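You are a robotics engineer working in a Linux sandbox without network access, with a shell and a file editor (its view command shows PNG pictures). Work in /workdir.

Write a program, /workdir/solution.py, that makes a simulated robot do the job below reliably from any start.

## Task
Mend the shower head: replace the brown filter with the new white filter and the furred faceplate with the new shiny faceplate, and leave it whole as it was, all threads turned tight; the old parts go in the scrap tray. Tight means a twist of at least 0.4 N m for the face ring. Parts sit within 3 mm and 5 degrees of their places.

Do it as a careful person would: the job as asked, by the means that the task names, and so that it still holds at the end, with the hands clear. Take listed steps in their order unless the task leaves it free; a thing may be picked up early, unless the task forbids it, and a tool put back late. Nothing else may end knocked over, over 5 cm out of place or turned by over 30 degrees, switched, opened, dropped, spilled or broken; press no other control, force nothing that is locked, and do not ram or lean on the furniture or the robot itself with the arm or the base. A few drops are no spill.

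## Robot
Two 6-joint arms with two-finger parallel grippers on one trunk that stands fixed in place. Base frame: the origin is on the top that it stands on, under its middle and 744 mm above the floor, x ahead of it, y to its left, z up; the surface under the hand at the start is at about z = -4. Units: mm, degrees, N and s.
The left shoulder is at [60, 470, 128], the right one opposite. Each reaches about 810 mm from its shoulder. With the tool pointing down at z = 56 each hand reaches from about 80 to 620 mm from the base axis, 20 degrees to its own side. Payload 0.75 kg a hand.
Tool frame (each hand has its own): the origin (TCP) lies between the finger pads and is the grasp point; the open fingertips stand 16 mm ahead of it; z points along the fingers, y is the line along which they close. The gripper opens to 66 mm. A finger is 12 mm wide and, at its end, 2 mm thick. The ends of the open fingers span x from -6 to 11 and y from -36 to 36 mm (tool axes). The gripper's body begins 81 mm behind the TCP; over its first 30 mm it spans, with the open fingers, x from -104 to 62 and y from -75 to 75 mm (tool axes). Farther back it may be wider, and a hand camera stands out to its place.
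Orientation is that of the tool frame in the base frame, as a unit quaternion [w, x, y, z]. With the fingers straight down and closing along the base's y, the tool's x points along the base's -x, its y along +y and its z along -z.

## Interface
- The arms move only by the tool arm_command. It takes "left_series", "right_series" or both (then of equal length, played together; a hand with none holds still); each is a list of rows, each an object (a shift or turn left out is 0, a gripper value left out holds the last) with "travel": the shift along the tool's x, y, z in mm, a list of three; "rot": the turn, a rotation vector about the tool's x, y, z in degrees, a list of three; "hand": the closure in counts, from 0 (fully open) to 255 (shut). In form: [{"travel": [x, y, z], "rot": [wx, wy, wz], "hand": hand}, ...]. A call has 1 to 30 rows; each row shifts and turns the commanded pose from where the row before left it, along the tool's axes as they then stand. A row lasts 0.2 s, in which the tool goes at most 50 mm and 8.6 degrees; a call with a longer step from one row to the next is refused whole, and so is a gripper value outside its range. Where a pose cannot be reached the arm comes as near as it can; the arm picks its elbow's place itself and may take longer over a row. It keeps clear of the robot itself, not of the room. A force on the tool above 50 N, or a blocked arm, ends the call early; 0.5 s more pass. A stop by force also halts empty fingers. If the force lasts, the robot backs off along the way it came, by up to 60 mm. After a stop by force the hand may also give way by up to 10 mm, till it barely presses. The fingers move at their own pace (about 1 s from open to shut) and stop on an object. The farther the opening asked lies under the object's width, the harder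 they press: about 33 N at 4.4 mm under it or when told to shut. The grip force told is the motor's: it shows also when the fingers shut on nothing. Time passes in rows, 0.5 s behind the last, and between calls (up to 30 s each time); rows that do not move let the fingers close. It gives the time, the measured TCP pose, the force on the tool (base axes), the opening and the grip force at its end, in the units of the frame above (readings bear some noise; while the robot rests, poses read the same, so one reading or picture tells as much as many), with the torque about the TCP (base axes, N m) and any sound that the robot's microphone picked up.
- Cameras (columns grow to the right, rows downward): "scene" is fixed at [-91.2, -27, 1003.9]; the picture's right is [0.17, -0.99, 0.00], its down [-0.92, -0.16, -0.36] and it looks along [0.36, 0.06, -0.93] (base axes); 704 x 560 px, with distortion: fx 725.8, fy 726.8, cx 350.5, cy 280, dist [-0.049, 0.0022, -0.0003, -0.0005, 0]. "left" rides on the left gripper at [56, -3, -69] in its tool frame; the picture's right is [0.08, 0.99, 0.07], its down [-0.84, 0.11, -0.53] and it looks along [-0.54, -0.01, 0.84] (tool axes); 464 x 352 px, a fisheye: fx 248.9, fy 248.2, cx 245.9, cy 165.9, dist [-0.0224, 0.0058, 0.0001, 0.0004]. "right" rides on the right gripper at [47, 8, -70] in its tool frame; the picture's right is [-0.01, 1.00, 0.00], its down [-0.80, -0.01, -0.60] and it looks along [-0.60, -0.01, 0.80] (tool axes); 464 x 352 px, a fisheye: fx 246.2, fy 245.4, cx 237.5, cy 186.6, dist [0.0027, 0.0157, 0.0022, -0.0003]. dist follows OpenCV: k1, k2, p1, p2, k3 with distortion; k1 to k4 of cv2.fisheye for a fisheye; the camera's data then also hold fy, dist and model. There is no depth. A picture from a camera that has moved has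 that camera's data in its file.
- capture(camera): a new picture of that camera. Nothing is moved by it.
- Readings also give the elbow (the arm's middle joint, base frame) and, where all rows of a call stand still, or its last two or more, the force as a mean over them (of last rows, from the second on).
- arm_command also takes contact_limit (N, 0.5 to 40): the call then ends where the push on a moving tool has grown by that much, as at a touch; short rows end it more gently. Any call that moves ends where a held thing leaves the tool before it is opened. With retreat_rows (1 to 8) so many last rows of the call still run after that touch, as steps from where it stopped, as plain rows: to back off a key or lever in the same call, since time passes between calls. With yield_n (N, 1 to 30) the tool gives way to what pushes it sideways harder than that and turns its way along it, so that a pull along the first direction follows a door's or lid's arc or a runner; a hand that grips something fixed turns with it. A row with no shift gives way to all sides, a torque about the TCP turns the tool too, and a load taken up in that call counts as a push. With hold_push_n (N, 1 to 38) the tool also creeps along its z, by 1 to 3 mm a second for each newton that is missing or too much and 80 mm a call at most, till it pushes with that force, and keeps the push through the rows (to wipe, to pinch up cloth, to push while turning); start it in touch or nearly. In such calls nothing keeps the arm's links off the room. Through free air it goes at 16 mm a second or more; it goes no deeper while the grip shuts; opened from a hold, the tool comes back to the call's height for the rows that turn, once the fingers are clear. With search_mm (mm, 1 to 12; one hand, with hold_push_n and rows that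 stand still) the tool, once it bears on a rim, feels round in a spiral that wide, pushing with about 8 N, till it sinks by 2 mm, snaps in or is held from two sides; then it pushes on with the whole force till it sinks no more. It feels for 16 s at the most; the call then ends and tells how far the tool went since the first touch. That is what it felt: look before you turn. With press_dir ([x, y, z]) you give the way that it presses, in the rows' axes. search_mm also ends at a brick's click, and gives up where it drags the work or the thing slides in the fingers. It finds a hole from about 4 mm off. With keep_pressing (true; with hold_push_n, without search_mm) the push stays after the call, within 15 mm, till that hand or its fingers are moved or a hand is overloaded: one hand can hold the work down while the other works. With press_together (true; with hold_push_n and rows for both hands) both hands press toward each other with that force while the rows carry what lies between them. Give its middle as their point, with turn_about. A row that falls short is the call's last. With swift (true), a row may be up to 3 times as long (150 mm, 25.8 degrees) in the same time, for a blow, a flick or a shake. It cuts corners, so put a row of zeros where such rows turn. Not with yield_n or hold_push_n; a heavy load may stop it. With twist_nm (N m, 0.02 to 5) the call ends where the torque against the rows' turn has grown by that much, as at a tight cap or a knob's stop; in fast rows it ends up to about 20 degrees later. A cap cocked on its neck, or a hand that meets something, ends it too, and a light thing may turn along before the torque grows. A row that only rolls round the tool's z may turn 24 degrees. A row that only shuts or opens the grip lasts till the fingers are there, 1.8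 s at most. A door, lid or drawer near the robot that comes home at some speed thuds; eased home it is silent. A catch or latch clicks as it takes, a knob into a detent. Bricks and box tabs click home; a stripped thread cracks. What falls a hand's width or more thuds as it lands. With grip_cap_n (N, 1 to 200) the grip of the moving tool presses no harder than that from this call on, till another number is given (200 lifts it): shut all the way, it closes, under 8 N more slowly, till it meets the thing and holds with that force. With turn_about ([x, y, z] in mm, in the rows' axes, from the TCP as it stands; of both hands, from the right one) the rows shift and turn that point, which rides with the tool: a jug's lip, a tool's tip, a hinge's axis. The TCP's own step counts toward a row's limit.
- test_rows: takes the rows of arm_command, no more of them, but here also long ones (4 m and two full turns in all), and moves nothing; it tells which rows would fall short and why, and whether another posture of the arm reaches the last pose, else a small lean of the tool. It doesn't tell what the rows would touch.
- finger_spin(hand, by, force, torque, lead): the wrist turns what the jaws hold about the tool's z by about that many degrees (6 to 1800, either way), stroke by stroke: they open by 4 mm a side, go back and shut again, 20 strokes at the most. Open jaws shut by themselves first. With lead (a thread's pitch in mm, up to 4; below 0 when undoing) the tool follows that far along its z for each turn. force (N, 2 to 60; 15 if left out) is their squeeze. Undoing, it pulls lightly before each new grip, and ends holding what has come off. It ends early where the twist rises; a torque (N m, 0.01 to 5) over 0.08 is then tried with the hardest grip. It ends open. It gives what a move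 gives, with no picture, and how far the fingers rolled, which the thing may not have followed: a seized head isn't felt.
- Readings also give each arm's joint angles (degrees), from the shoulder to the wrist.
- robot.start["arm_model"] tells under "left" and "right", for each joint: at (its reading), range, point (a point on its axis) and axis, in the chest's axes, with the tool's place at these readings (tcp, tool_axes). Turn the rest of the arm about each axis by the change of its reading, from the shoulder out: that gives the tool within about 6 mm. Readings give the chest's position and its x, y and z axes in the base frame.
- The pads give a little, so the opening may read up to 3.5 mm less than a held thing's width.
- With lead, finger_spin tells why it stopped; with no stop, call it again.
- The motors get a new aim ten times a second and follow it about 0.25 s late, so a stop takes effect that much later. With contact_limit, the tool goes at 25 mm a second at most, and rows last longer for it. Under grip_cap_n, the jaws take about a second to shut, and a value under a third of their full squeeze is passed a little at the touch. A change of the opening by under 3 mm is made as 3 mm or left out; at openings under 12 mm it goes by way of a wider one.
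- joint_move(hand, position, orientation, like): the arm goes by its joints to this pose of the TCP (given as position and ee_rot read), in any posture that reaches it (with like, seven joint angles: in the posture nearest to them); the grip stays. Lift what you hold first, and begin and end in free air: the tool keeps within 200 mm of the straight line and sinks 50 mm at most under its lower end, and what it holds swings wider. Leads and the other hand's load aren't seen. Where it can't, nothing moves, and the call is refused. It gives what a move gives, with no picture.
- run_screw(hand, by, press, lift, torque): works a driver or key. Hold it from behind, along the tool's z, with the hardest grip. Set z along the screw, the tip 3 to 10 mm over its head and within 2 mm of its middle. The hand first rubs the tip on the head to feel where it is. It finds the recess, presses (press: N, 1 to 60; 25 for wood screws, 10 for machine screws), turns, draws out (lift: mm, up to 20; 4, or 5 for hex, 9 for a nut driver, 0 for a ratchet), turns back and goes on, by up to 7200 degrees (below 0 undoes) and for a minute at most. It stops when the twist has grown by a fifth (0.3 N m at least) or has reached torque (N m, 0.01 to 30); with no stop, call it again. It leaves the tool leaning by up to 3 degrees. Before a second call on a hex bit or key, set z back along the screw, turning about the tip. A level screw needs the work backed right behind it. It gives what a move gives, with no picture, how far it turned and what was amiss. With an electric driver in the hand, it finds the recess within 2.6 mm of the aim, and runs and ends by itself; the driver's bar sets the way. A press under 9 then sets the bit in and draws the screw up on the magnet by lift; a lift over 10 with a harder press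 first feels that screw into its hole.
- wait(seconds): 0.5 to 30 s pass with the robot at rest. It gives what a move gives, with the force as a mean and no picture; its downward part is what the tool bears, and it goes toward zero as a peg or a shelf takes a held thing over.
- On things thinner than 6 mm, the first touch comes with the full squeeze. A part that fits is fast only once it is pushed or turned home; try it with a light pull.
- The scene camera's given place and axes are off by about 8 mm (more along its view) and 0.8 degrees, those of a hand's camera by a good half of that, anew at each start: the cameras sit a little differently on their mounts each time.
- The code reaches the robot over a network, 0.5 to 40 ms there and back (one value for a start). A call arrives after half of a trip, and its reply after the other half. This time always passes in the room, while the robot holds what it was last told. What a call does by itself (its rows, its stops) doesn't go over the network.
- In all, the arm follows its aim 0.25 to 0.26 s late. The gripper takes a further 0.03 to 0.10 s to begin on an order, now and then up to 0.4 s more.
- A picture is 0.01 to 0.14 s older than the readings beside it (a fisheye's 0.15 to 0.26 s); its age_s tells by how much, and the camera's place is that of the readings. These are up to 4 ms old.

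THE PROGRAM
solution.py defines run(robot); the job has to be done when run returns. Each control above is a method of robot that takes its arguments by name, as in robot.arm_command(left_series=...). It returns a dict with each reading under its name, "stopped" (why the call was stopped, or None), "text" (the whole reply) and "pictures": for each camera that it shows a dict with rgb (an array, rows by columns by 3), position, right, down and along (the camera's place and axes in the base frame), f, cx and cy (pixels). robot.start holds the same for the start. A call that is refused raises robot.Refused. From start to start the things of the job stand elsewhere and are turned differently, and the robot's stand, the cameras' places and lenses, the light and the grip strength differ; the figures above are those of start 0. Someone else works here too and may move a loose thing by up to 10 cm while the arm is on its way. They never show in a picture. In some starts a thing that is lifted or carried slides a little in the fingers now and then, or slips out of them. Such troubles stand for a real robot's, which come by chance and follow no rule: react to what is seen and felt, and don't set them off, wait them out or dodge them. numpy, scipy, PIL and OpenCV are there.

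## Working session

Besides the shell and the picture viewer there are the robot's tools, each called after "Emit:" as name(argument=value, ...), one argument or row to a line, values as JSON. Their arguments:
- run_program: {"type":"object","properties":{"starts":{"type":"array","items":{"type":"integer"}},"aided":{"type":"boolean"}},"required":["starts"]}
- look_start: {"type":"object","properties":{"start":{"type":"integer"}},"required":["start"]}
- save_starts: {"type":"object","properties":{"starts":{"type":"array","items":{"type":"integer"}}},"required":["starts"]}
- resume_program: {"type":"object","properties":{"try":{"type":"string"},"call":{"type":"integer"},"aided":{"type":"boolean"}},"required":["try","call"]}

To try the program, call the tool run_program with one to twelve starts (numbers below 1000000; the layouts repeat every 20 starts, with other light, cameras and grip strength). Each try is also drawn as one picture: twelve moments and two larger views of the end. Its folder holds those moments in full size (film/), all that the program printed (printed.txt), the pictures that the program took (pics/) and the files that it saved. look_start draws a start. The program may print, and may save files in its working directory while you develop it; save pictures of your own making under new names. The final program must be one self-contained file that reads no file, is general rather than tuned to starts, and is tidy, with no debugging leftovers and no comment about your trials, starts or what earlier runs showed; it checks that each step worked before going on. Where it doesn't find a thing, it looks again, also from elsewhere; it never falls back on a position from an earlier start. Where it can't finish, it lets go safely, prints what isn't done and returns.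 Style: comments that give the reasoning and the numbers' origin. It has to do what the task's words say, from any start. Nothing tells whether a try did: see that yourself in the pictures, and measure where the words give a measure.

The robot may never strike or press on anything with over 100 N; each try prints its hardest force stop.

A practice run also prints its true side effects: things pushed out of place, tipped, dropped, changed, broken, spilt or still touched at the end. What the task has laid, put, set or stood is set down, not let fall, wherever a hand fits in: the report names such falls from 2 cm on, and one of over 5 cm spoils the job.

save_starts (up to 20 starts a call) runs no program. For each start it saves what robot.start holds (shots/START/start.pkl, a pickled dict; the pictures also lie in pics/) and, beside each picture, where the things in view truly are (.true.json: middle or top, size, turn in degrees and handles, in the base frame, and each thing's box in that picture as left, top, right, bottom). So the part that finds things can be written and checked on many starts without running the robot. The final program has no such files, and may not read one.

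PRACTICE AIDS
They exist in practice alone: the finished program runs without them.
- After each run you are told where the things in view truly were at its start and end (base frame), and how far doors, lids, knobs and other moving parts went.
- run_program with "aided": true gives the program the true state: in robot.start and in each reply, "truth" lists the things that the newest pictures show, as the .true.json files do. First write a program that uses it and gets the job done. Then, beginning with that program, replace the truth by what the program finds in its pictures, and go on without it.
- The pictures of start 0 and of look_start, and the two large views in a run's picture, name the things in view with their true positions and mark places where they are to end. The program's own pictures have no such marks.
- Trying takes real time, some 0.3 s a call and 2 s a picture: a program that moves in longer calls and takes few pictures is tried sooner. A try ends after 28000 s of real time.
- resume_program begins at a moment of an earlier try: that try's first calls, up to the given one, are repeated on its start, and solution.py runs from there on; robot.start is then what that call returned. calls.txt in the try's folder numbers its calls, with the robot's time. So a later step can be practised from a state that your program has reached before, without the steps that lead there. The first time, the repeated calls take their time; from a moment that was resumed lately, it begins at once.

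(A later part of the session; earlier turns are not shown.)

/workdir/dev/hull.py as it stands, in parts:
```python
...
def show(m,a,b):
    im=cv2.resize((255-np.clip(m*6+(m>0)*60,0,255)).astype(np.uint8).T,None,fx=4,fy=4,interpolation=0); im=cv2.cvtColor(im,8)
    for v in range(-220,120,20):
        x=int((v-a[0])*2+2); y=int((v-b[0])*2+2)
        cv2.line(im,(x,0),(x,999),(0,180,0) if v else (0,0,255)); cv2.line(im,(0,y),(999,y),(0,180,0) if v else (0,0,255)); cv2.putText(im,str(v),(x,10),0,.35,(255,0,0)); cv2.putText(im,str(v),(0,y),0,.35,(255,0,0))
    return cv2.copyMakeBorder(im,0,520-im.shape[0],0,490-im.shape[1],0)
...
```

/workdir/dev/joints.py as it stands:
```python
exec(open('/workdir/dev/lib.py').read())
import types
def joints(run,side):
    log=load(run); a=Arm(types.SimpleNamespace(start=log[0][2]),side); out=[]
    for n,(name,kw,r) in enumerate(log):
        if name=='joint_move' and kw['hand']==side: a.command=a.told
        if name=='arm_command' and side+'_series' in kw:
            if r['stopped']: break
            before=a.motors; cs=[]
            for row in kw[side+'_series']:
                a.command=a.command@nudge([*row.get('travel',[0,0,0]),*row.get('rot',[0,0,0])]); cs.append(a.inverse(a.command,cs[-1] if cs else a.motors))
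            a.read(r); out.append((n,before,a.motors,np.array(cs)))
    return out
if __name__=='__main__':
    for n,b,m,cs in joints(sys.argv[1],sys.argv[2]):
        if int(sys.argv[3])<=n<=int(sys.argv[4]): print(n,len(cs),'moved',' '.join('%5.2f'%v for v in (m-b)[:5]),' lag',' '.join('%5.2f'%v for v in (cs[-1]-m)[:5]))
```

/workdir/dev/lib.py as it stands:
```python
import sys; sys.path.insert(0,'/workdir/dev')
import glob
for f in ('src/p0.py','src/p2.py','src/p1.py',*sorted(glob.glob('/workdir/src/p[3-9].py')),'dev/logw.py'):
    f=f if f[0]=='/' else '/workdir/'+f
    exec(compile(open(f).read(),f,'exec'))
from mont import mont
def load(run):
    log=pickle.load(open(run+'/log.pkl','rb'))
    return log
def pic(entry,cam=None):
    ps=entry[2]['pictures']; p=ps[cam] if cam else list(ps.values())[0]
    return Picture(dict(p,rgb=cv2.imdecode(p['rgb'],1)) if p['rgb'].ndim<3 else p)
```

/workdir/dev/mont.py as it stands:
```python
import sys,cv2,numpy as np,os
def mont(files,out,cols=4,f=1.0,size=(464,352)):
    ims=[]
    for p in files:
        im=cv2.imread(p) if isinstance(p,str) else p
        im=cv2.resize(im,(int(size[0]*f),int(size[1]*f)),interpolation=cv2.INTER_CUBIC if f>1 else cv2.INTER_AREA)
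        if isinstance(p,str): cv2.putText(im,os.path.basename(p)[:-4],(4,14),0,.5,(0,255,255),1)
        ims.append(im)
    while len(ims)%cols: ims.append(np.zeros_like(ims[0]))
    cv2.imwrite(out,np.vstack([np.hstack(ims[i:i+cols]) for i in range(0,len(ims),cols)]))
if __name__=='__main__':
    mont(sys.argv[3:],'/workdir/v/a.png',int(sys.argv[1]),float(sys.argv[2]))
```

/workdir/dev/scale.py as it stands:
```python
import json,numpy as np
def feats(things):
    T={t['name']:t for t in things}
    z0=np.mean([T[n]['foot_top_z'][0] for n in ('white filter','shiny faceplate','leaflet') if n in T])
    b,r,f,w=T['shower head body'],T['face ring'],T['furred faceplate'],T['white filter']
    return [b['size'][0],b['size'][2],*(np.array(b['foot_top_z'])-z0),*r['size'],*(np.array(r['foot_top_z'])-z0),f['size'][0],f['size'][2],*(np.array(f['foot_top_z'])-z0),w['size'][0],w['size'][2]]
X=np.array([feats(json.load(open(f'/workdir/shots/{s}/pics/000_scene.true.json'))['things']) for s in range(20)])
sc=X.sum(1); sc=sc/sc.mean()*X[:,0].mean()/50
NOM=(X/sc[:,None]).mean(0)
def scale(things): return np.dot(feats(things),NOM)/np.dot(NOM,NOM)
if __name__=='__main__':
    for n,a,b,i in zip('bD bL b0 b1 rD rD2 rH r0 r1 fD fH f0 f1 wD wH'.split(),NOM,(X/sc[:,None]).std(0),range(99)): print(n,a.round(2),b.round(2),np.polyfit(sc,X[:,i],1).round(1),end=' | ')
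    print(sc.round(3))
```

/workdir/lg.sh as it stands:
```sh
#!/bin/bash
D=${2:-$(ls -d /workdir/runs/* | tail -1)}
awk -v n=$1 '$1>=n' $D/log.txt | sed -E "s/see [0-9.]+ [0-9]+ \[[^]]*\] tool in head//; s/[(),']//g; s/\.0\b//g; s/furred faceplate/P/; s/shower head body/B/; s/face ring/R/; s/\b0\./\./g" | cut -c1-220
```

Emit:
run_program(
  starts=[1,5,6,7,8,9,10,11],
  aided=true,
)

```text
start 1: the program ran to its end; ended at 359 s after 155 calls; force stops 0; side effects: sh face old is still touched; picture: runs/014_start1/film.png
truly, at the start (base frame, mm): white filter middle [258.0, -183.0, 16.0], turned -73.0 degrees; shiny faceplate middle [276.0, -79.0, 0.0], turned 134.0 degrees; face ring middle [183.0, -72.0, 76.0], turned -86.0 degrees; furred faceplate middle [183.0, -72.0, 86.0], turned -86.0 degrees; scrap top [216.0, 146.0, -5.0], turned -90.0 degrees; leaflet middle [435.0, -48.0, 123.0], turned -90.0 degrees; shower head body middle [183.0, -72.0, 38.0], turned -86.0 degrees; scrap tray middle [216.0, 146.0, 6.0], turned -90.0 degrees
truly, at the end (base frame, mm): white filter middle [258.0, -183.0, 16.0], turned -73.0 degrees; shiny faceplate middle [276.0, -79.0, 0.0], turned 134.0 degrees; face ring middle [124.0, -200.0, -2.0], turned -68.0 degrees; furred faceplate middle [183.0, -70.0, 87.0], turned -92.0 degrees; shower head body middle [183.0, -71.0, 38.0], turned -85.0 degrees; scrap tray middle [216.0, 146.0, 6.0], turned -90.0 degrees; leaflet middle [435.0, -48.0, 123.0], turned -90.0 degrees
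the fingers missed the furred faceplate

start 5: the program ran to its end; ended at 564 s after 270 calls; force stops 0; side effects: none; picture: runs/014_start5/film.png
truly, at the start (base frame, mm): white filter middle [258.0, -190.0, 25.0], turned -99.0 degrees; shiny faceplate middle [118.0, -45.0, 7.0], turned 39.0 degrees; face ring middle [217.0, -36.0, 93.0], turned -85.0 degrees; furred faceplate middle [217.0, -36.0, 104.0], turned -85.0 degrees; scrap top [190.0, 259.0, 1.0], turned -128.0 degrees; leaflet middle [472.0, 68.0, 137.0], turned -74.0 degrees; shower head body middle [217.0, -36.0, 49.0], turned -85.0 degrees; scrap tray middle [190.0, 259.0, 11.0], turned -128.0 degrees
truly, at the end (base frame, mm): white filter middle [217.0, -36.0, 80.0], turned -83.0 degrees; shiny faceplate middle [118.0, -45.0, 7.0], turned 39.0 degrees; face ring middle [132.0, -161.0, 5.0], turned -73.0 degrees; brown filter middle [169.0, 230.0, 29.0], turned -78.0 degrees; furred faceplate middle [214.0, 282.0, 11.0], turned 36.0 degrees; scrap top [191.0, 256.0, 1.0], turned -127.0 degrees; shower head body middle [217.0, -35.0, 49.0], turned -84.0 degrees; scrap tray middle [191.0, 256.0, 11.0], turned -127.0 degrees; leaflet middle [472.0, 68.0, 137.0], turned -74.0 degrees
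the shiny faceplate is not where it was

start 6: the program ran to its end; ended at 930 s after 423 calls; force stops 0; side effects: none; picture: runs/014_start6/film.png
truly, at the start (base frame, mm): white filter middle [187.0, -263.0, 19.0], turned 57.0 degrees; shiny faceplate middle [190.0, 55.0, 2.0], turned 179.0 degrees; face ring middle [310.0, 56.0, 81.0], turned -98.0 degrees; furred faceplate middle [310.0, 56.0, 91.0], turned -98.0 degrees; scrap top [270.0, 304.0, -3.0], turned -97.0 degrees; leaflet middle [476.0, -71.0, 128.0], turned -91.0 degrees; shower head body middle [310.0, 56.0, 41.0], turned -98.0 degrees; scrap tray middle [270.0, 304.0, 6.0], turned -97.0 degrees
truly, at the end (base frame, mm): shiny faceplate middle [310.0, 56.0, 91.0], turned 76.0 degrees; face ring middle [310.0, 56.0, 81.0], turned 18.0 degrees; brown filter middle [265.0, 268.0, 23.0], turned -74.0 degrees; furred faceplate middle [276.0, 339.0, 6.0], turned -135.0 degrees; scrap top [280.0, 304.0, -3.0], turned -98.0 degrees; scrap tray middle [280.0, 304.0, 6.0], turned -98.0 degrees; shower head body middle [310.0, 56.0, 41.0], turned -101.0 degrees; leaflet middle [476.0, -71.0, 128.0], turned -91.0 degrees

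start 7: the program ran to its end; ended at 900 s after 433 calls; force stops 0; side effects: none; picture: runs/014_start7/film.png
truly, at the start (base frame, mm): white filter middle [170.0, -283.0, 22.0], turned -7.0 degrees; shiny faceplate middle [125.0, -9.0, 6.0], turned 65.0 degrees; face ring middle [222.0, -30.0, 85.0], turned -96.0 degrees; furred faceplate middle [222.0, -30.0, 96.0], turned -96.0 degrees; scrap top [139.0, 192.0, 1.0], turned -115.0 degrees; leaflet middle [425.0, -73.0, 134.0], turned -86.0 degrees; shower head body middle [222.0, -30.0, 45.0], turned -96.0 degrees; scrap tray middle [139.0, 192.0, 11.0], turned -115.0 degrees
truly, at the end (base frame, mm): white filter middle [222.0, -30.0, 74.0], turned -7.0 degrees; shiny faceplate middle [222.0, -30.0, 96.0], turned -44.0 degrees; face ring middle [222.0, -30.0, 85.0], turned 26.0 degrees; brown filter middle [127.0, 160.0, 27.0], turned -80.0 degrees; furred faceplate middle [155.0, 221.0, 10.0], turned -138.0 degrees; scrap top [140.0, 191.0, 1.0], turned -115.0 degrees; scrap tray middle [140.0, 191.0, 11.0], turned -115.0 degrees; leaflet middle [425.0, -73.0, 134.0], turned -86.0 degrees; shower head body middle [222.0, -30.0, 45.0], turned -99.0 degrees

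start 8: the program ran to its end; ended at 639 s after 312 calls; force stops 0; side effects: none; picture: runs/014_start8/film.png
truly, at the start (base frame, mm): white filter middle [96.0, 6.0, 22.0], turned -99.0 degrees; shiny faceplate middle [108.0, -262.0, 5.0], turned 129.0 degrees; face ring middle [241.0, -11.0, 88.0], turned -103.0 degrees; furred faceplate middle [241.0, -11.0, 100.0], turned -103.0 degrees; scrap top [269.0, 243.0, -2.0], turned -136.0 degrees; leaflet middle [496.0, -155.0, 120.0], turned -93.0 degrees; shower head body middle [241.0, -11.0, 46.0], turned -103.0 degrees; scrap tray middle [269.0, 243.0, 8.0], turned -136.0 degrees
truly, at the end (base frame, mm): shiny faceplate middle [241.0, -11.0, 100.0], turned 118.0 degrees; face ring middle [250.0, -193.0, 3.0], turned -145.0 degrees; brown filter middle [246.0, 220.0, 26.0], turned -54.0 degrees; furred faceplate middle [293.0, 266.0, 8.0], turned 119.0 degrees; scrap top [269.0, 243.0, -2.0], turned -136.0 degrees; shower head body middle [241.0, -11.0, 46.0], turned -101.0 degrees; leaflet middle [496.0, -155.0, 120.0], turned -93.0 degrees; scrap tray middle [269.0, 243.0, 8.0], turned -136.0 degrees
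the face ring is not where it was

start 9: the program ran to its end; ended at 829 s after 391 calls; force stops 0; side effects: none; picture: runs/014_start9/film.png
truly, at the start (base frame, mm): white filter middle [300.0, -112.0, 28.0], turned 27.0 degrees; shiny faceplate middle [334.0, -219.0, 10.0], turned 86.0 degrees; face ring middle [292.0, 12.0, 98.0], turned -88.0 degrees; furred faceplate middle [292.0, 12.0, 109.0], turned -88.0 degrees; scrap top [184.0, 282.0, 4.0], turned -67.0 degrees; shower head body middle [292.0, 12.0, 53.0], turned -88.0 degrees; leaflet middle [502.0, 122.0, 128.0], turned -103.0 degrees; scrap tray middle [184.0, 282.0, 14.0], turned -67.0 degrees
truly, at the end (base frame, mm): shiny faceplate middle [292.0, 13.0, 109.0], turned 106.0 degrees; face ring middle [292.0, 12.0, 97.0], turned -44.0 degrees; brown filter middle [199.0, 246.0, 32.0], turned -28.0 degrees; furred faceplate middle [170.0, 314.0, 14.0], turned -86.0 degrees; scrap top [185.0, 281.0, 4.0], turned -67.0 degrees; scrap tray middle [185.0, 281.0, 14.0], turned -67.0 degrees; leaflet middle [502.0, 122.0, 128.0], turned -103.0 degrees; shower head body middle [292.0, 12.0, 53.0], turned -90.0 degrees

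start 10: the program ran to its end; ended at 346 s after 150 calls; force stops 0; side effects: none; picture: runs/014_start10/film.png
truly, at the start (base frame, mm): white filter middle [127.0, -233.0, 23.0], turned -105.0 degrees; shiny faceplate middle [247.0, -295.0, 4.0], turned 64.0 degrees; face ring middle [290.0, -58.0, 92.0], turned -105.0 degrees; furred faceplate middle [290.0, -58.0, 104.0], turned -105.0 degrees; scrap top [264.0, 241.0, -2.0], turned -133.0 degrees; shower head body middle [290.0, -58.0, 48.0], turned -105.0 degrees; leaflet middle [547.0, -30.0, 126.0], turned -103.0 degrees; scrap tray middle [264.0, 241.0, 8.0], turned -133.0 degrees
truly, at the end (base frame, mm): white filter middle [127.0, -233.0, 23.0], turned -105.0 degrees; shiny faceplate middle [247.0, -295.0, 4.0], turned 64.0 degrees; face ring middle [159.0, -99.0, 2.0], turned -106.0 degrees; furred faceplate middle [290.0, -59.0, 104.0], turned -100.0 degrees; scrap top [264.0, 241.0, -2.0], turned -133.0 degrees; shower head body middle [290.0, -58.0, 48.0], turned -102.0 degrees; leaflet middle [547.0, -30.0, 126.0], turned -103.0 degrees; scrap tray middle [264.0, 241.0, 8.0], turned -133.0 degrees
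the furred faceplate is not where it was

start 11: the program ran to its end; ended at 818 s after 388 calls; force stops 0; side effects: none; picture: runs/014_start11/film.png
truly, at the start (base frame, mm): white filter middle [251.0, -251.0, 24.0], turned 67.0 degrees; shiny faceplate middle [263.0, -40.0, 7.0], turned -115.0 degrees; face ring middle [263.0, 88.0, 89.0], turned -76.0 degrees; furred faceplate middle [263.0, 88.0, 100.0], turned -76.0 degrees; scrap top [245.0, 333.0, 1.0], turned -90.0 degrees; shower head body middle [263.0, 88.0, 48.0], turned -76.0 degrees; leaflet middle [503.0, 33.0, 140.0], turned -63.0 degrees; scrap tray middle [245.0, 333.0, 10.0], turned -90.0 degrees
truly, at the end (base frame, mm): shiny faceplate middle [262.0, 89.0, 100.0], turned -114.0 degrees; face ring middle [263.0, 88.0, 89.0], turned -60.0 degrees; brown filter middle [244.0, 300.0, 28.0], turned -32.0 degrees; furred faceplate middle [248.0, 366.0, 11.0], turned -105.0 degrees; scrap top [245.0, 332.0, 1.0], turned -90.0 degrees; scrap tray middle [245.0, 332.0, 10.0], turned -90.0 degrees; shower head body middle [263.0, 88.0, 48.0], turned -79.0 degrees
```

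```bash
cd /workdir && for s in 1 5 8 10; do echo == $s; ./lg.sh 0 runs/014_start$s | grep -v truth | tail -9; done; python3 dev/mont.py 4 0.5 $(for s in 1 5 8 10; do ls runs/014_start$s/fit_* | tail -2; done)
```

```text
== 1
133 down R 3 [.56 .45 1.86] [ .62 -5.11 21.24]
136 plan P 1.33 left .00
141 see P .89 57 [ .35 -.53 -.6 . -.07]
143 see P .88 56 [-.05 -.14 -.49 -. -.04]
145 see P .97 61 [ .1 . -.82 .03 -.07]
148 settle 3 16 [-.44 1.03 -.21 .6 -.06 .14]
149 settle 0 8 [-.39 .4 -.83 .05 -.17 -.11]
151 closed P 4.31
151 TROUBLE the fingers missed the P
== 5
252 home 22 [-2.03 1.5 -.08] 20.50
253 home 32 [-2.03 1.5 -.17] 32.72
257 see white filter .97 29 [ .18 1.06 -2.24 .07 -.04]
257 SEATED white filter [ .18 1.06 -2.24 .07 -.04]
261 candidate shiny faceplate [110. -47.5 . ] 23.50
263 see shiny faceplate 1.00 74 [ 1.41 -.45 -.16 .01 .01]
263 plan shiny faceplate 22.91 right 40.00
266 see shiny faceplate .00 0 [. . . . .]
266 TROUBLE the shiny faceplate is not where it was
== 8
289 see shiny faceplate 1.00 72 [-.02 . .01 .01 .05]
294 settle 5 16 [ .24 .06 -.38 -.17 -.14 -.01]
295 mouth shiny faceplate 0 [ .04 -.65 -6.12]
297 in [-.56 -.63 -.39] [-2.29 -5.3 3.48]
301 see shiny faceplate 1.00 74 [ .78 .16 -.77 -.79 -.89]
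301 SEATED shiny faceplate [ .78 .16 -.77 -.79 -.89]
306 see R 1.00 66 [-1.68 -1.27 .98 . .01]
308 see R .00 0 [. . . . .]
308 TROUBLE the R is not where it was
== 10
131 see R .92 46 [ .54 1.6 -.83 -3.25 1.09]
133 see R .84 42 [ .76 2.67 -1.45 -4.7 1.14]
135 lower 0 [.3 .5 1.28] [.44 1.14 3.56]
136 lower 3 [.28 2.29 .67] [-.58 -.3 8.15]
136 down R 3 [.28 2.29 .67] [-.58 -.3 8.15]
139 plan P 14.71 left 10.00
144 see P .47 38 [-1.69 3.46 .16 . -.02]
146 see P .41 33 [-.62 .39 .1 . -.02]
146 TROUBLE the P is not where it was
```

View /workdir/v/a.png

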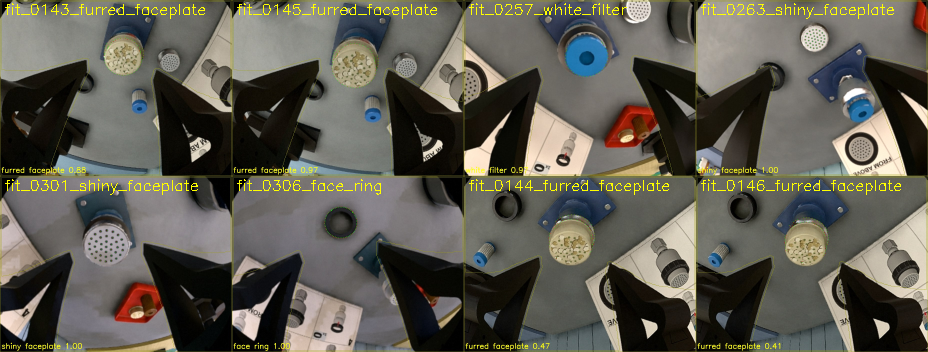

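```bash
cd /workdir && cat dev/mont.py dev/crop.py; python3 dev/mont.py 3 1 runs/014_start5/pics/266* runs/014_start8/pics/306* runs/014_start8/pics/308* && cp v/a.png v/b.png && python3 - <<'E'
import cv2,numpy as np
ims=[cv2.resize(cv2.imread(f)[80:420,300:640],None,fx=1.4,fy=1.4,interpolation=cv2.INTER_CUBIC) for f in ('runs/014_start10/fit_0144_furred_faceplate.jpg','runs/014_start10/fit_0146_furred_faceplate.jpg','runs/014_start1/fit_0145_furred_faceplate.jpg')]
cv2.imwrite('v/a.png',np.hstack(ims))
E
```

```text
import sys,cv2,numpy as np,os
def mont(files,out,cols=4,f=1.0,size=(464,352)):
    ims=[]
    for p in files:
        im=cv2.imread(p) if isinstance(p,str) else p
        im=cv2.resize(im,(int(size[0]*f),int(size[1]*f)),interpolation=cv2.INTER_CUBIC if f>1 else cv2.INTER_AREA)
        if isinstance(p,str): cv2.putText(im,os.path.basename(p)[:-4],(4,14),0,.5,(0,255,255),1)
        ims.append(im)
    while len(ims)%cols: ims.append(np.zeros_like(ims[0]))
    cv2.imwrite(out,np.vstack([np.hstack(ims[i:i+cols]) for i in range(0,len(ims),cols)]))
if __name__=='__main__':
    mont(sys.argv[3:],'/workdir/v/a.png',int(sys.argv[1]),float(sys.argv[2]))
import sys,cv2,numpy as np
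# crop.py zoom w h cols file:cx:cy ...
f,w,h,cols=float(sys.argv[1]),int(sys.argv[2]),int(sys.argv[3]),int(sys.argv[4])
ims=[]
for a in sys.argv[5:]:
    p,x,y=a.split(':'); im=cv2.imread(p)
    c=cv2.getRectSubPix(im,(w,h),(float(x)+.5*(1-w%2),float(y)+.5*(1-h%2)))
    ims.append(cv2.resize(c,None,fx=f,fy=f,interpolation=cv2.INTER_CUBIC))
while len(ims)%cols: ims.append(np.zeros_like(ims[0]))
cv2.imwrite('/workdir/v/a.png',np.vstack([np.hstack(ims[i:i+cols]) for i in range(0,len(ims),cols)]))[ WARN:0@0.006] global loadsave.cpp:275 findDecoder imread_('runs/014_start5/pics/266*'): can't open/read file: check file path/integrity
Traceback (most recent call last):
  File "/workdir/dev/mont.py", line 12, in <module>
    mont(sys.argv[3:],'/workdir/v/a.png',int(sys.argv[1]),float(sys.argv[2]))
    ~~~~^^^^^^^^^^^^^^^^^^^^^^^^^^^^^^^^^^^^^^^^^^^^^^^^^^^^^^^^^^^^^^^^^^^^^
  File "/workdir/dev/mont.py", line 6, in mont
    im=cv2.resize(im,(int(size[0]*f),int(size[1]*f)),interpolation=cv2.INTER_CUBIC if f>1 else cv2.INTER_AREA)
cv2.error: OpenCV(4.12.0) /io/opencv/modules/imgproc/src/resize.cpp:4208: error: (-215:Assertion failed) !ssize.empty() in function 'resize'
```

View /workdir/v/b.png

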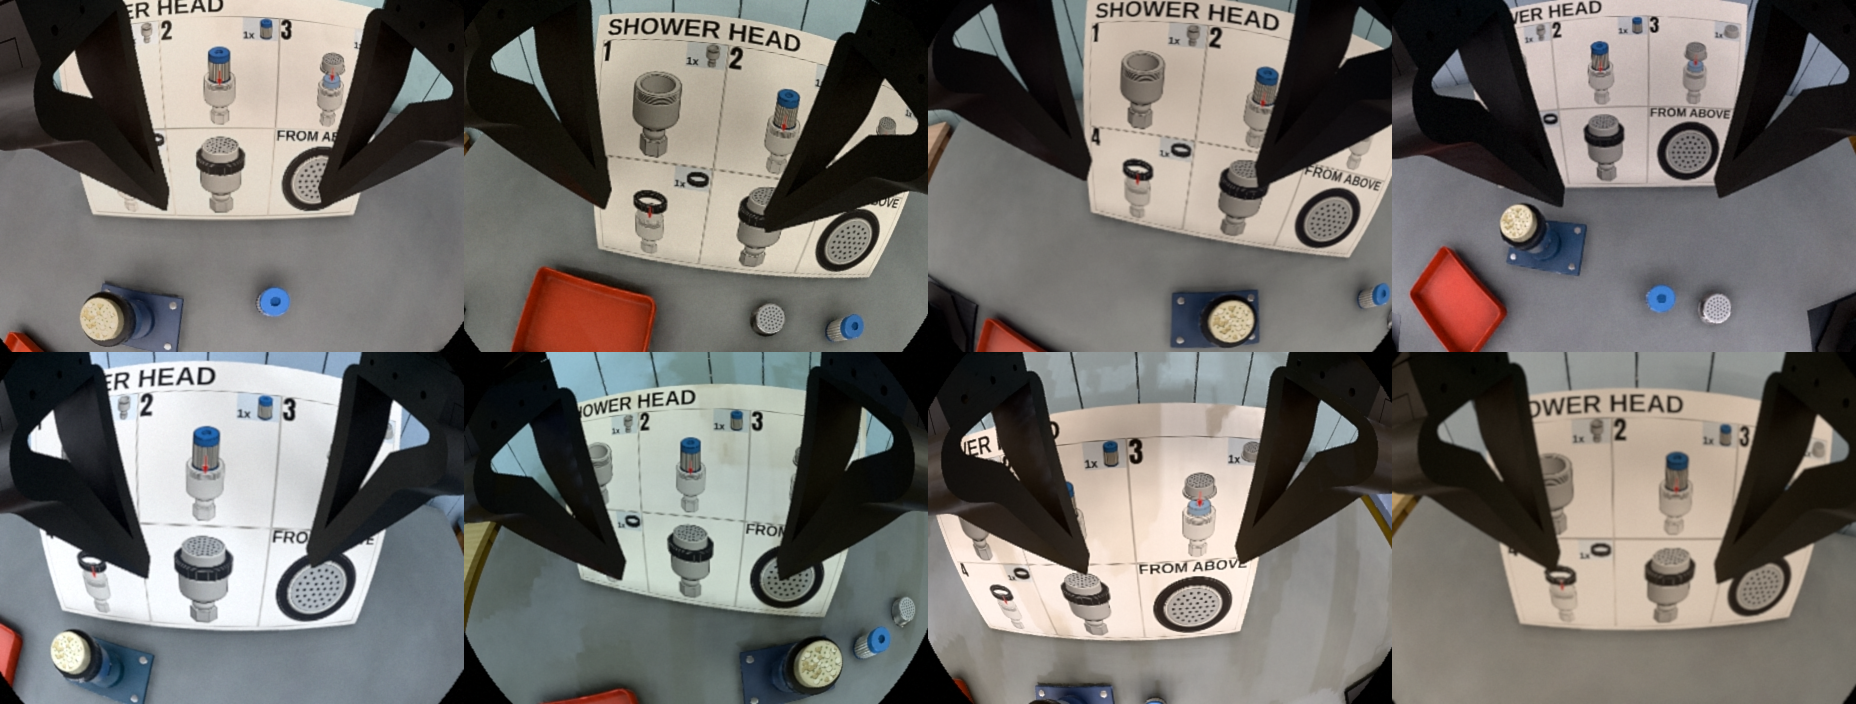

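View /workdir/v/a.png

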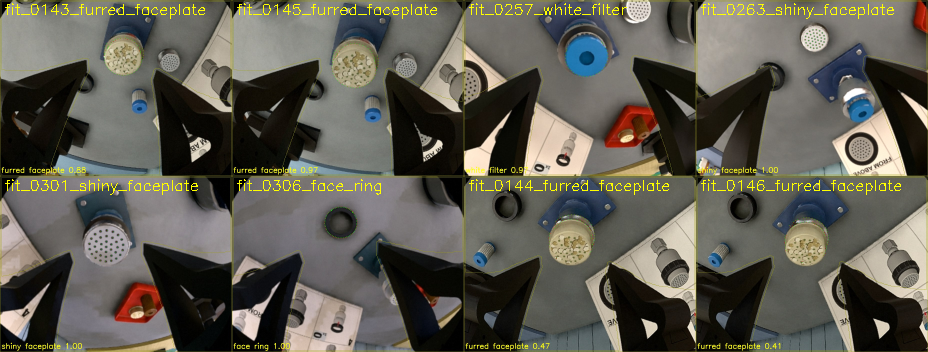

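```bash
cd /workdir && cat > dev/show.py <<'E'
# show.py cols scale run:n[,n...] ...   (run like 014_start5)
import sys,pickle,cv2,numpy as np
sys.path.insert(0,'/workdir/dev'); from mont import mont
ims=[]
for a in sys.argv[3:]:
    run,ns=a.split(':'); log=pickle.load(open('/workdir/runs/'+run+'/log.pkl','rb'))
    for n in ns.split(','):
        n=int(n)%len(log)
        while not log[n][2]['pictures']: n+=1
        p=list(log[n][2]['pictures'].values())[0]; im=cv2.imdecode(p['rgb'],1)[...,::-1].copy()
        cv2.putText(im,'%s:%d'%(run,n),(4,16),0,.55,(0,255,255),1); ims.append(im)
mont(ims,'/workdir/v/a.png',int(sys.argv[1]),float(sys.argv[2]))
E
python3 dev/show.py 3 1 014_start5:266 014_start8:306,308 && python3 - <<'E'
import cv2,numpy as np
ims=[cv2.resize(cv2.imread(f)[80:340,300:640],(464,352),interpolation=cv2.INTER_CUBIC) for f in ('runs/014_start10/fit_0144_furred_faceplate.jpg','runs/014_start10/fit_0146_furred_faceplate.jpg','runs/014_start1/fit_0145_furred_faceplate.jpg')]
cv2.imwrite('v/a.png',np.vstack([cv2.imread('v/a.png'),np.hstack(ims)]))
E
```

```text
(no output)
```

View /workdir/v/a.png

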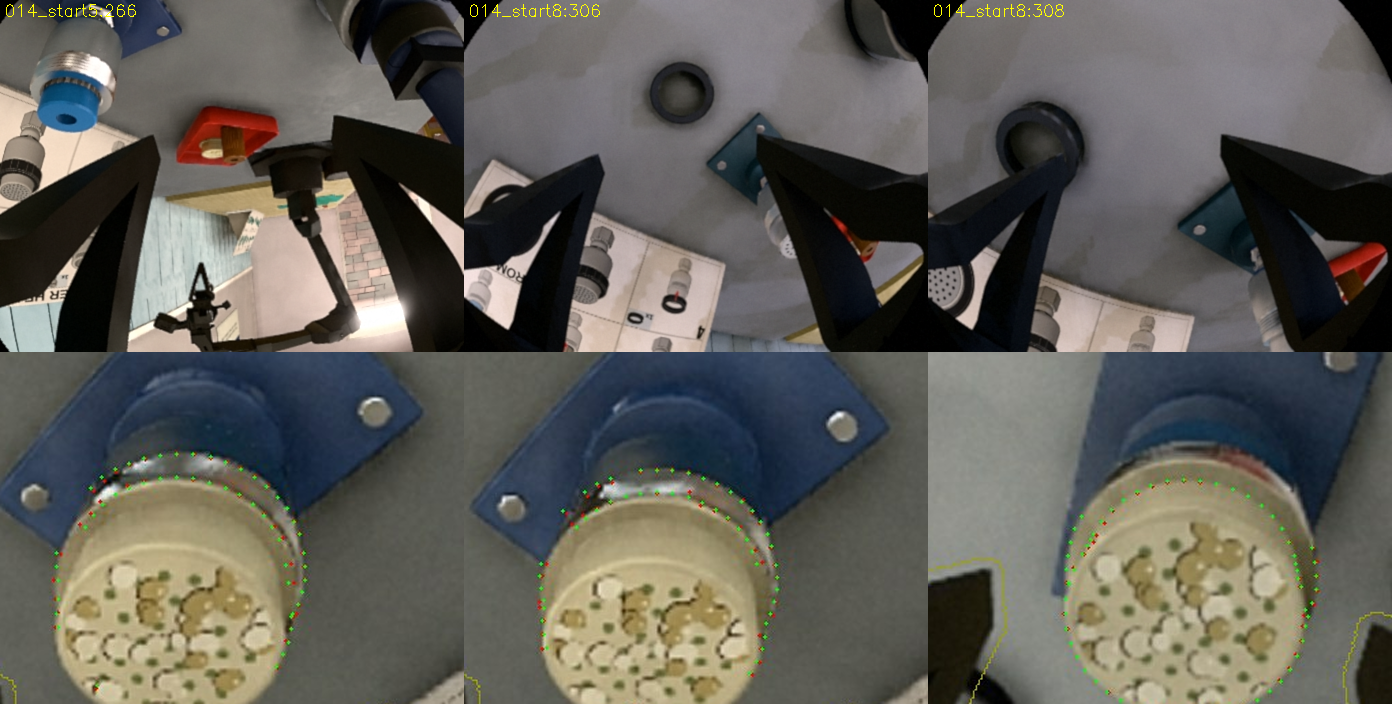

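```bash
cd /workdir && python3 dev/show.py 2 1.5 014_start1:152 014_start10:144 ; ./lg.sh 0 runs/014_start10 | grep -E "calib|stand";  ./lg.sh 0 runs/014_start1 | grep -E "calib|stand"; for s in 1 5 6 7 8 9 10 11; do ./lg.sh 0 runs/014_start$s | grep -E "closed (P|brown|white|shiny)" | cut -d' ' -f3- | tr '\n' '|'; ./lg.sh 0 runs/014_start$s | grep settle | awk '{printf "%s ",$3}'; echo; done
```

```text
30 calib [.93 .96 .98 .96 .94 .94 .96 .92 .94] [ .29 .34 .28 -.77 -.5 2.51] [290.42 -57.39 -8. ] 1.072 16.95
52 calib [.97 .96 .98 .95 .93 .94 .93 .92 .95] [-.15 .14 -.02 1.1 -1.44 -.56] [292.45 -59.34 -8.42] 1.075 36.54
30 calib [.88 .97 .97 .95 .86 .87 .89 .84 .88] [ .09 -.21 .39 -.23 -2.94 -1.62] [190.29 -71.97 -12.98] .930 26.30
52 calib [.9 .95 .97 .93 .89 .9 .86 .88 .94] [ 1.18 .98 . -4.5 -.39 3.03] [185.68 -69.27 -14.3 ] .930 42.61
P 4.31|0 0 1 2 4 2 3 0 
P -1.51|brown filter -1.58|white filter -1.28|0 1 2 3 3 7 0 4 0 1 0 0 3 0 
P -1.45|brown filter -1.69|white filter -1.49|shiny faceplate -1.55|0 0 1 2 2 3 0 0 1 2 0 0 0 9 2 6 1 3 1 0 10 2 0 2 3 4 
P -1.17|brown filter -1.18|white filter -1.38|shiny faceplate -1.67|0 5 3 3 0 3 1 0 3 1 4 0 0 5 0 2 7 0 0 15 7 2 4 7 
P -1.27|brown filter -1.41|white filter -1.71|shiny faceplate -1.27|1 5 4 1 4 1 0 2 1 0 5 0 3 2 0 3 5 
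P -1.50|brown filter -1.49|white filter -1.89|shiny faceplate -1.90|0 0 2 4 1 4 0 0 0 0 0 0 1 0 1 0 6 0 0 1 2 3 7 3 4 
0 6 0 1 4 1 
P -1.73|brown filter -1.91|white filter -1.61|shiny faceplate -1.53|0 0 3 4 6 2 0 0 3 0 0 0 0 15 1 1 1 0 0 0 1 2 1 1 
```

View /workdir/v/a.png

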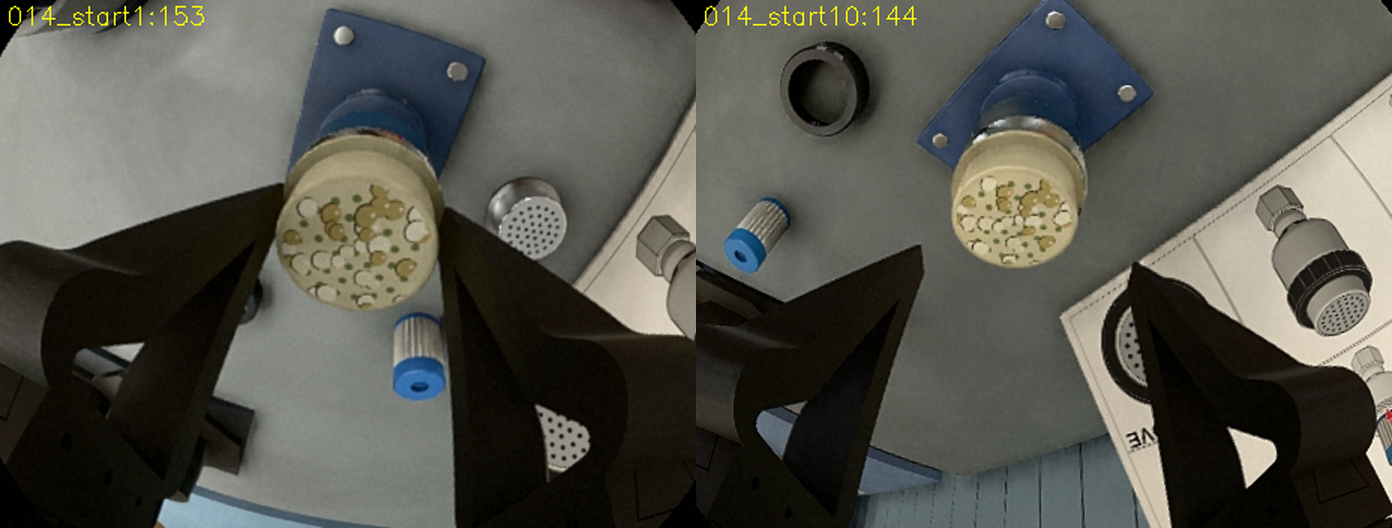

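```bash
cd /workdir && python3 dev/scale.py | tr '|' '\n' | tail -3; for r in runs/013* runs/014*; do echo -n "${r:5} "; ./lg.sh 0 $r | grep -E "fingers (l|r)" | cut -d' ' -f3- | tr '\n' ' '; ./lg.sh 0 $r | grep calib | tail -1 | awk '{printf "size %s ", $(NF-1)}'; ./lg.sh 0 $r | grep -E "plan white" | cut -d' ' -f6- | tr '\n' ' ';  ./lg.sh 0 $r | grep -E "home 12| in \[|down " | sed -E 's/^[0-9]+ //; s/\[[^ ]* ?[^ ]+ [^ ]+ ([^ ]+) ?\].*/\1/; s/brown filter/F/' | tr '\n' '|'; echo; done
```

```text
 wH 54.32 0.28 [53.5  0.8] 
 [0.962 0.923 0.957 1.017 0.959 1.043 0.948 0.952 1.016 1.062 1.061 0.994
 0.949 0.982 0.936 1.016 1.048 0.936 0.943 0.994]
013_start1 left 1.00 [-2.39 -1.2 .33] right .97 [-1.87 -4.33 -5.78] size .931 down R 2 2.06|down P 2 1.9|
013_start2 left .99 [2.3 2.57 .1 ] right 1.00 [ 2.43 -1.05 -4.21] size .962 right .00 down R 2 2.5|down P 2 .92|down F 6 -1.07|in -3.09|home 12 -.6|in -1.24|in -3.36|
013_start3 left 1.00 [-3.01 -6.16 -1.29] right .90 [ 6.2 -1.14 -2.73] size 1.027 left 10.00 down R 6 -1.43|down P 6 -.87|down F 6 -3.37|in -3.61|home 12 -.25|in -.21|in 7.43|in 4.63|
013_start4 left 1.00 [ 4.58 -3.6 -4.3 ] right 1.00 [-4.74 -7.46 4.14] size .958 right 10.00 down R 6 -1.4|down P 6 -2.21|down F 10 -3.71|in -2.91|home 12 .4|in -.63|in -1.52|
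014_start1 left 1.00 [-2.37 -1.19 .34] right 1.00 [-1.95 -4.35 -5.74] size .930 down R 3 1.86|
014_start10 left 1.00 [ 7.61 1.36 -9.55] right 1.00 [ 1.69 -3.39 -.16] size 1.075 down R 3 .67|
014_start11 left .99 [ .99 -3.29 -6.78] right .94 [ 1.13 1.42 -7.19] size 1.003 right 20.00 down R 3 .48|down P 3 .75|down F 6 -3.05|in -1.79|home 12 -.62|in -1.46|in 8.08|in -3.|
014_start5 left 1.00 [-6.33 2.14 2.87] right .97 [-6.58 -1.25 7.68] size 1.043 right .00 down R 3 -.55|down P 3 -.6|down F 6 -2.49|in -.64|home 12 -.07|
014_start6 left 1.00 [-.22 -.5 -3.93] right .90 [ 3.75 -.36 -1.23] size .955 right 10.00 down R 3 .25|down P 3 -.21|down F 6 -2.19|in 8.36|home 12 .25|in -.81|in 4.97|
014_start7 left 1.00 [ 3.94 -.99 -8.4 ] right .95 [-4.68 -3.85 3.19] size .958 right .00 down R 3 .1|down P 3 .22|down F 6 -2.06|in -.07|home 12 -.18|in -.29|in 4.84|
014_start8 left 1.00 [-4.23 -1.94 4.79] right .91 [-3.58 -1.74 4.78] size 1.021 right .00 down R 3 .3|down P 3 -.75|down F 6 -2.04|in -2.61|home 12 -.2|in -.39|
014_start9 left 1.00 [-.19 3.28 -4.58] right 1.00 [-3.65 .51 -2.46] size 1.067 right .00 down R 3 .85|down P 3 -.14|down F 6 -2.65|in -3.09|home 12 -.13|in -.49|in 8.67|in 7.66|in -2.47|
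```

```bash
cd /workdir && ./lg.sh 112 runs/014_start10 | head -14; for s in 7 11; do ./lg.sh 0 runs/014_start$s | grep "settle 15"; done; ./lg.sh 195 runs/014_start6 | sed -n 1,14p;  ./lg.sh 240 runs/014_start6 | sed -n 1,22p; python3 dev/show.py 3 1 014_start10:126,131,133
```

```text
112 undo 6.48 -.09
118 see R .86 32 [ .62 -.67 -.32 .34 -.3 ]
119 settle 1 8 [-.5 -.36 .72 -.29 .07 .1 ]
121 closed R -.68
123 undo 6.66 -.07
125 see P .00 0 [. . . . .]
125 trial [ .42 -1.01 7.52]
126 truth [R [289 -60 107] 36 0 B [290 -58 48] -102 0]
131 see R .92 46 [ .54 1.6 -.83 -3.25 1.09]
133 see R .84 42 [ .76 2.67 -1.45 -4.7 1.14]
135 lower 0 [.3 .5 1.28] [.44 1.14 3.56]
136 lower 3 [.28 2.29 .67] [-.58 -.3 8.15]
136 down R 3 [.28 2.29 .67] [-.58 -.3 8.15]
139 plan P 14.71 left 10.00
332 settle 15 16 [-.24 .31 .23 .27 .01 -.15]
247 settle 15 16 [ .89 -.69 4.85 .66 -.21 -.26]
195 lower 3 [-.23 -.57 -1.81] [-.56 -1.04 4.09]
196 lower 6 [ 1.16 -1.76 -2.19] [-1.72 .45 10.81]
196 down brown filter 6 [ 1.16 -1.76 -2.19] [-1.72 .45 10.81]
206 candidate white filter [ 192.5 -262.5 . ] .00
208 see white filter .67 40 [-2.02 -1.16 -.63 .03 -.01]
208 plan white filter 5.00 right 10.00
211 see white filter .75 46 [ .2 .56 -.67 -.03 .01]
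213 see white filter .87 53 [ .4 .21 -1.04 -.03 .06]
215 see white filter .87 52 [ .07 .46 -1.09 -.03 .05]
215 settle 0 16 [-.02 .3 -.36 .03 .25 -.25]
216 settle 0 8 [-.7 -.35 .22 .28 -.02 -.17]
218 closed white filter -1.49
221 see white filter .84 38 [ .33 .55 -1.76 .13 .31]
223 see white filter .87 39 [-.16 -.13 .04 -.1 .21]
241 see white filter .95 40 [ .95 2.02 7.97 .29 -.1 ]
241 SEATED white filter [ .95 2.02 7.97 .29 -.1 ]
242 truth [white filter [310 56 81] 63 2 B [310 56 41] -98 0]
245 home 3 [.75 1.02 9.06] 5.52
246 home 12 [ .05 -1.14 .25] 9.05
247 home 22 [ .04 -.84 -.94] 25.42
248 home 32 [ .04 -.94 -1.04] 33.73
252 see white filter .93 25 [ 1.21 1.26 -2.67 .08 -.19]
252 SEATED white filter [ 1.21 1.26 -2.67 .08 -.19]
253 truth [white filter [310 56 70] 63 0 B [310 56 41] -98 0]
255 candidate shiny faceplate [192.5 52.5 . ] 2.00
258 see shiny faceplate 1.00 74 [-.82 1.82 -.17 -. .02]
258 plan shiny faceplate 2.00 left .00
260 see shiny faceplate 1.00 74 [-.23 -.2 -.16 -. .01]
262 see shiny faceplate 1.00 74 [ .34 -.06 -.35 -.01 .05]
264 see shiny faceplate 1.00 74 [ .3 -.07 -.41 -.03 .07]
266 settle 2 16 [ .01 -.69 .33 -.23 .1 .21]
273 settle 6 8 [ .28 .08 .04 .09 -.03 .12]
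275 closed shiny faceplate -1.55
278 see shiny faceplate 1.00 74 [-.25 -.09 -.11 -.23 .75]
280 see shiny faceplate 1.00 74 [-.04 . .02 -.02 .09]
282 see shiny faceplate 1.00 74 [ . . . .01 -.01]
```

View /workdir/v/a.png

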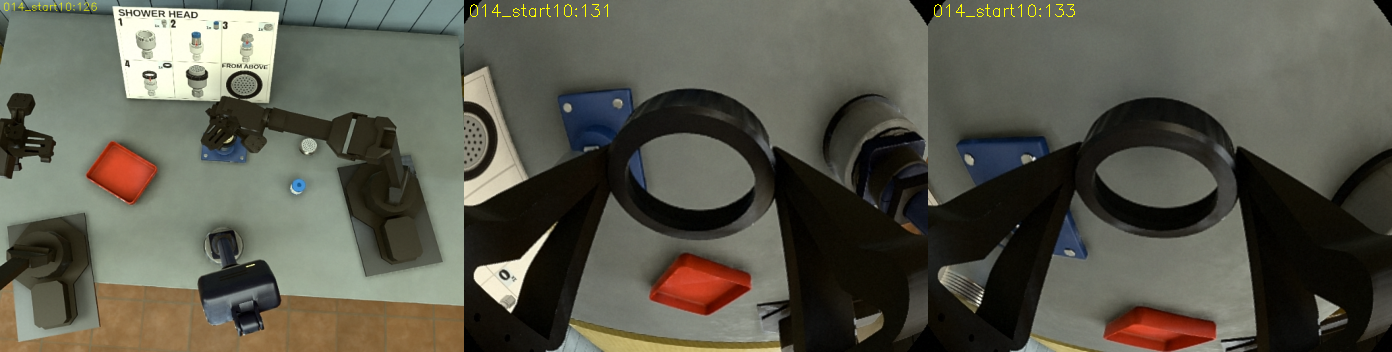

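```bash
cd /workdir && ./lg.sh 212 runs/014_start11 | head -16;  python3 dev/joints.py runs/014_start11 right 224 250;  ./lg.sh 238 runs/013_start2 | head -6
```

```text
212 candidate white filter [ 257.5 -250. . ] .00
214 see white filter .64 38 [-2.52 -1.51 -.58 .01 . ]
214 plan white filter 10.00 right 20.00
217 see white filter .80 49 [ .42 .27 -.7 -.03 .02]
219 see white filter .90 55 [ .55 .32 -1.03 -.02 .01]
221 see white filter .87 53 [ .19 .26 -1.19 .02 -. ]
221 settle 0 16 [-.23 -.04 .36 .04 .06 .13]
222 settle 0 8 [-.01 .16 -.19 -.1 -.08 -.02]
224 closed white filter -1.61
227 see white filter .87 41 [ .34 .36 -.28 .12 -.05]
229 see white filter .87 41 [-.1 -.02 -.01 -.03 .1 ]
231 see white filter .83 39 [-.22 -.11 .1 -.02 .21]
247 settle 15 16 [ .89 -.69 4.85 .66 -.21 -.26]
248 mouth white filter 0 [ .94 .54 -4.52]
250 in [ .27 1.77 -1.79] [-1.68 -3.79 4.42]
254 see white filter .96 26 [ .81 1.27 -2.5 .19 -.48]
224 6 moved  0.13 -0.03  0.04 -0.33 -0.07  lag -0.22 -0.15 -0.16  0.22 -0.05
225 13 moved -0.04 -12.69 -17.82  0.21 30.46  lag  0.03 -0.49 -1.42 -0.08  0.24
226 20 moved 22.13 62.41 -81.03 -0.37 19.05  lag  0.11 -0.29 -1.65  0.04  0.24
228 6 moved -0.06 -0.97  5.54  0.24 -4.55  lag -0.27 -1.97 -0.42 -0.03 -0.21
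230 5 moved  0.01 -0.44  3.26  0.04 -2.99  lag  0.01 -1.95 -0.15 -0.31 -0.48
232 3 moved  0.00  0.04  0.64 -0.10 -0.60  lag -0.00 -0.24 -1.24 -0.22  0.03
233 3 moved -0.00 -0.32 -0.01 -0.06 -0.35  lag -0.05 -1.82 -0.67 -0.00 -0.18
234 3 moved  0.04  0.23 -0.01 -0.23  0.06  lag -0.09 -0.41 -0.68  0.17  0.22
235 3 moved -0.04 -0.13  0.26 -0.03  0.20  lag -0.01 -1.04 -0.93 -0.04  0.08
236 3 moved  0.02  0.16 -0.43  0.02  0.11  lag  0.28 -1.33 -0.27 -0.08 -0.80
237 3 moved  0.00  0.00  0.00  0.00  0.00  lag  0.30 -1.17 -0.68 -0.06 -0.12
238 3 moved  0.10 -0.13  0.23  0.01 -0.28  lag  0.22 -1.04 -0.92 -0.07  0.17
239 3 moved -0.08  0.18 -0.30 -0.18  0.27  lag -0.31 -1.35 -0.36  0.11 -0.40
240 3 moved  0.08 -0.05  0.09 -0.09 -0.13  lag  0.25 -1.12 -0.77  0.03  0.01
241 3 moved  0.06 -0.11  0.18 -0.13  0.16  lag  0.22 -1.05 -0.88  0.06  0.18
242 3 moved -0.01  0.13 -0.25  0.07  0.21  lag -0.05 -1.29 -0.46 -0.12 -0.87
243 3 moved -0.02 -0.04 -0.20  0.03 -0.34  lag -0.03 -1.12 -0.50 -0.09 -0.38
244 3 moved  0.00  0.45  0.10  0.06  0.54  lag -0.05 -0.66 -0.81 -0.12  0.05
245 3 moved -0.01 -0.14  0.12  0.10 -0.62  lag -0.03 -2.14 -0.83 -0.16 -0.01
246 3 moved -0.05 -0.37 -0.01  0.07  0.64  lag -0.01 -1.93 -0.68 -0.13 -0.32
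247 3 moved  0.09  0.70 -0.21  0.01 -0.24  lag -0.15 -0.92 -0.48 -0.07 -0.51
248 5 moved -0.07 -0.92  2.77 -0.32 -2.97  lag -0.28 -1.79 -0.47  0.07  0.21
249 16 moved  0.03  0.65  5.87  0.23 -6.65  lag -0.07 -0.31 -0.42  0.13  0.36
250 4 moved -0.07  0.14 -0.04  0.20 -0.07  lag  0.02 -0.11 -0.36 -0.24  0.10
238 closed white filter -1.31
241 see white filter .84 36 [ .15 1.33 -.44 -.06 .35]
243 see white filter .84 36 [-.01 -.17 .03 -.19 .02]
245 see white filter .84 36 [-.11 -.06 .05 -.05 .12]
261 settle 15 [-.6 -1.28 4.21 .76 .04 -.34]
262 mouth white filter 0 [ .64 1.23 -8.34]
```

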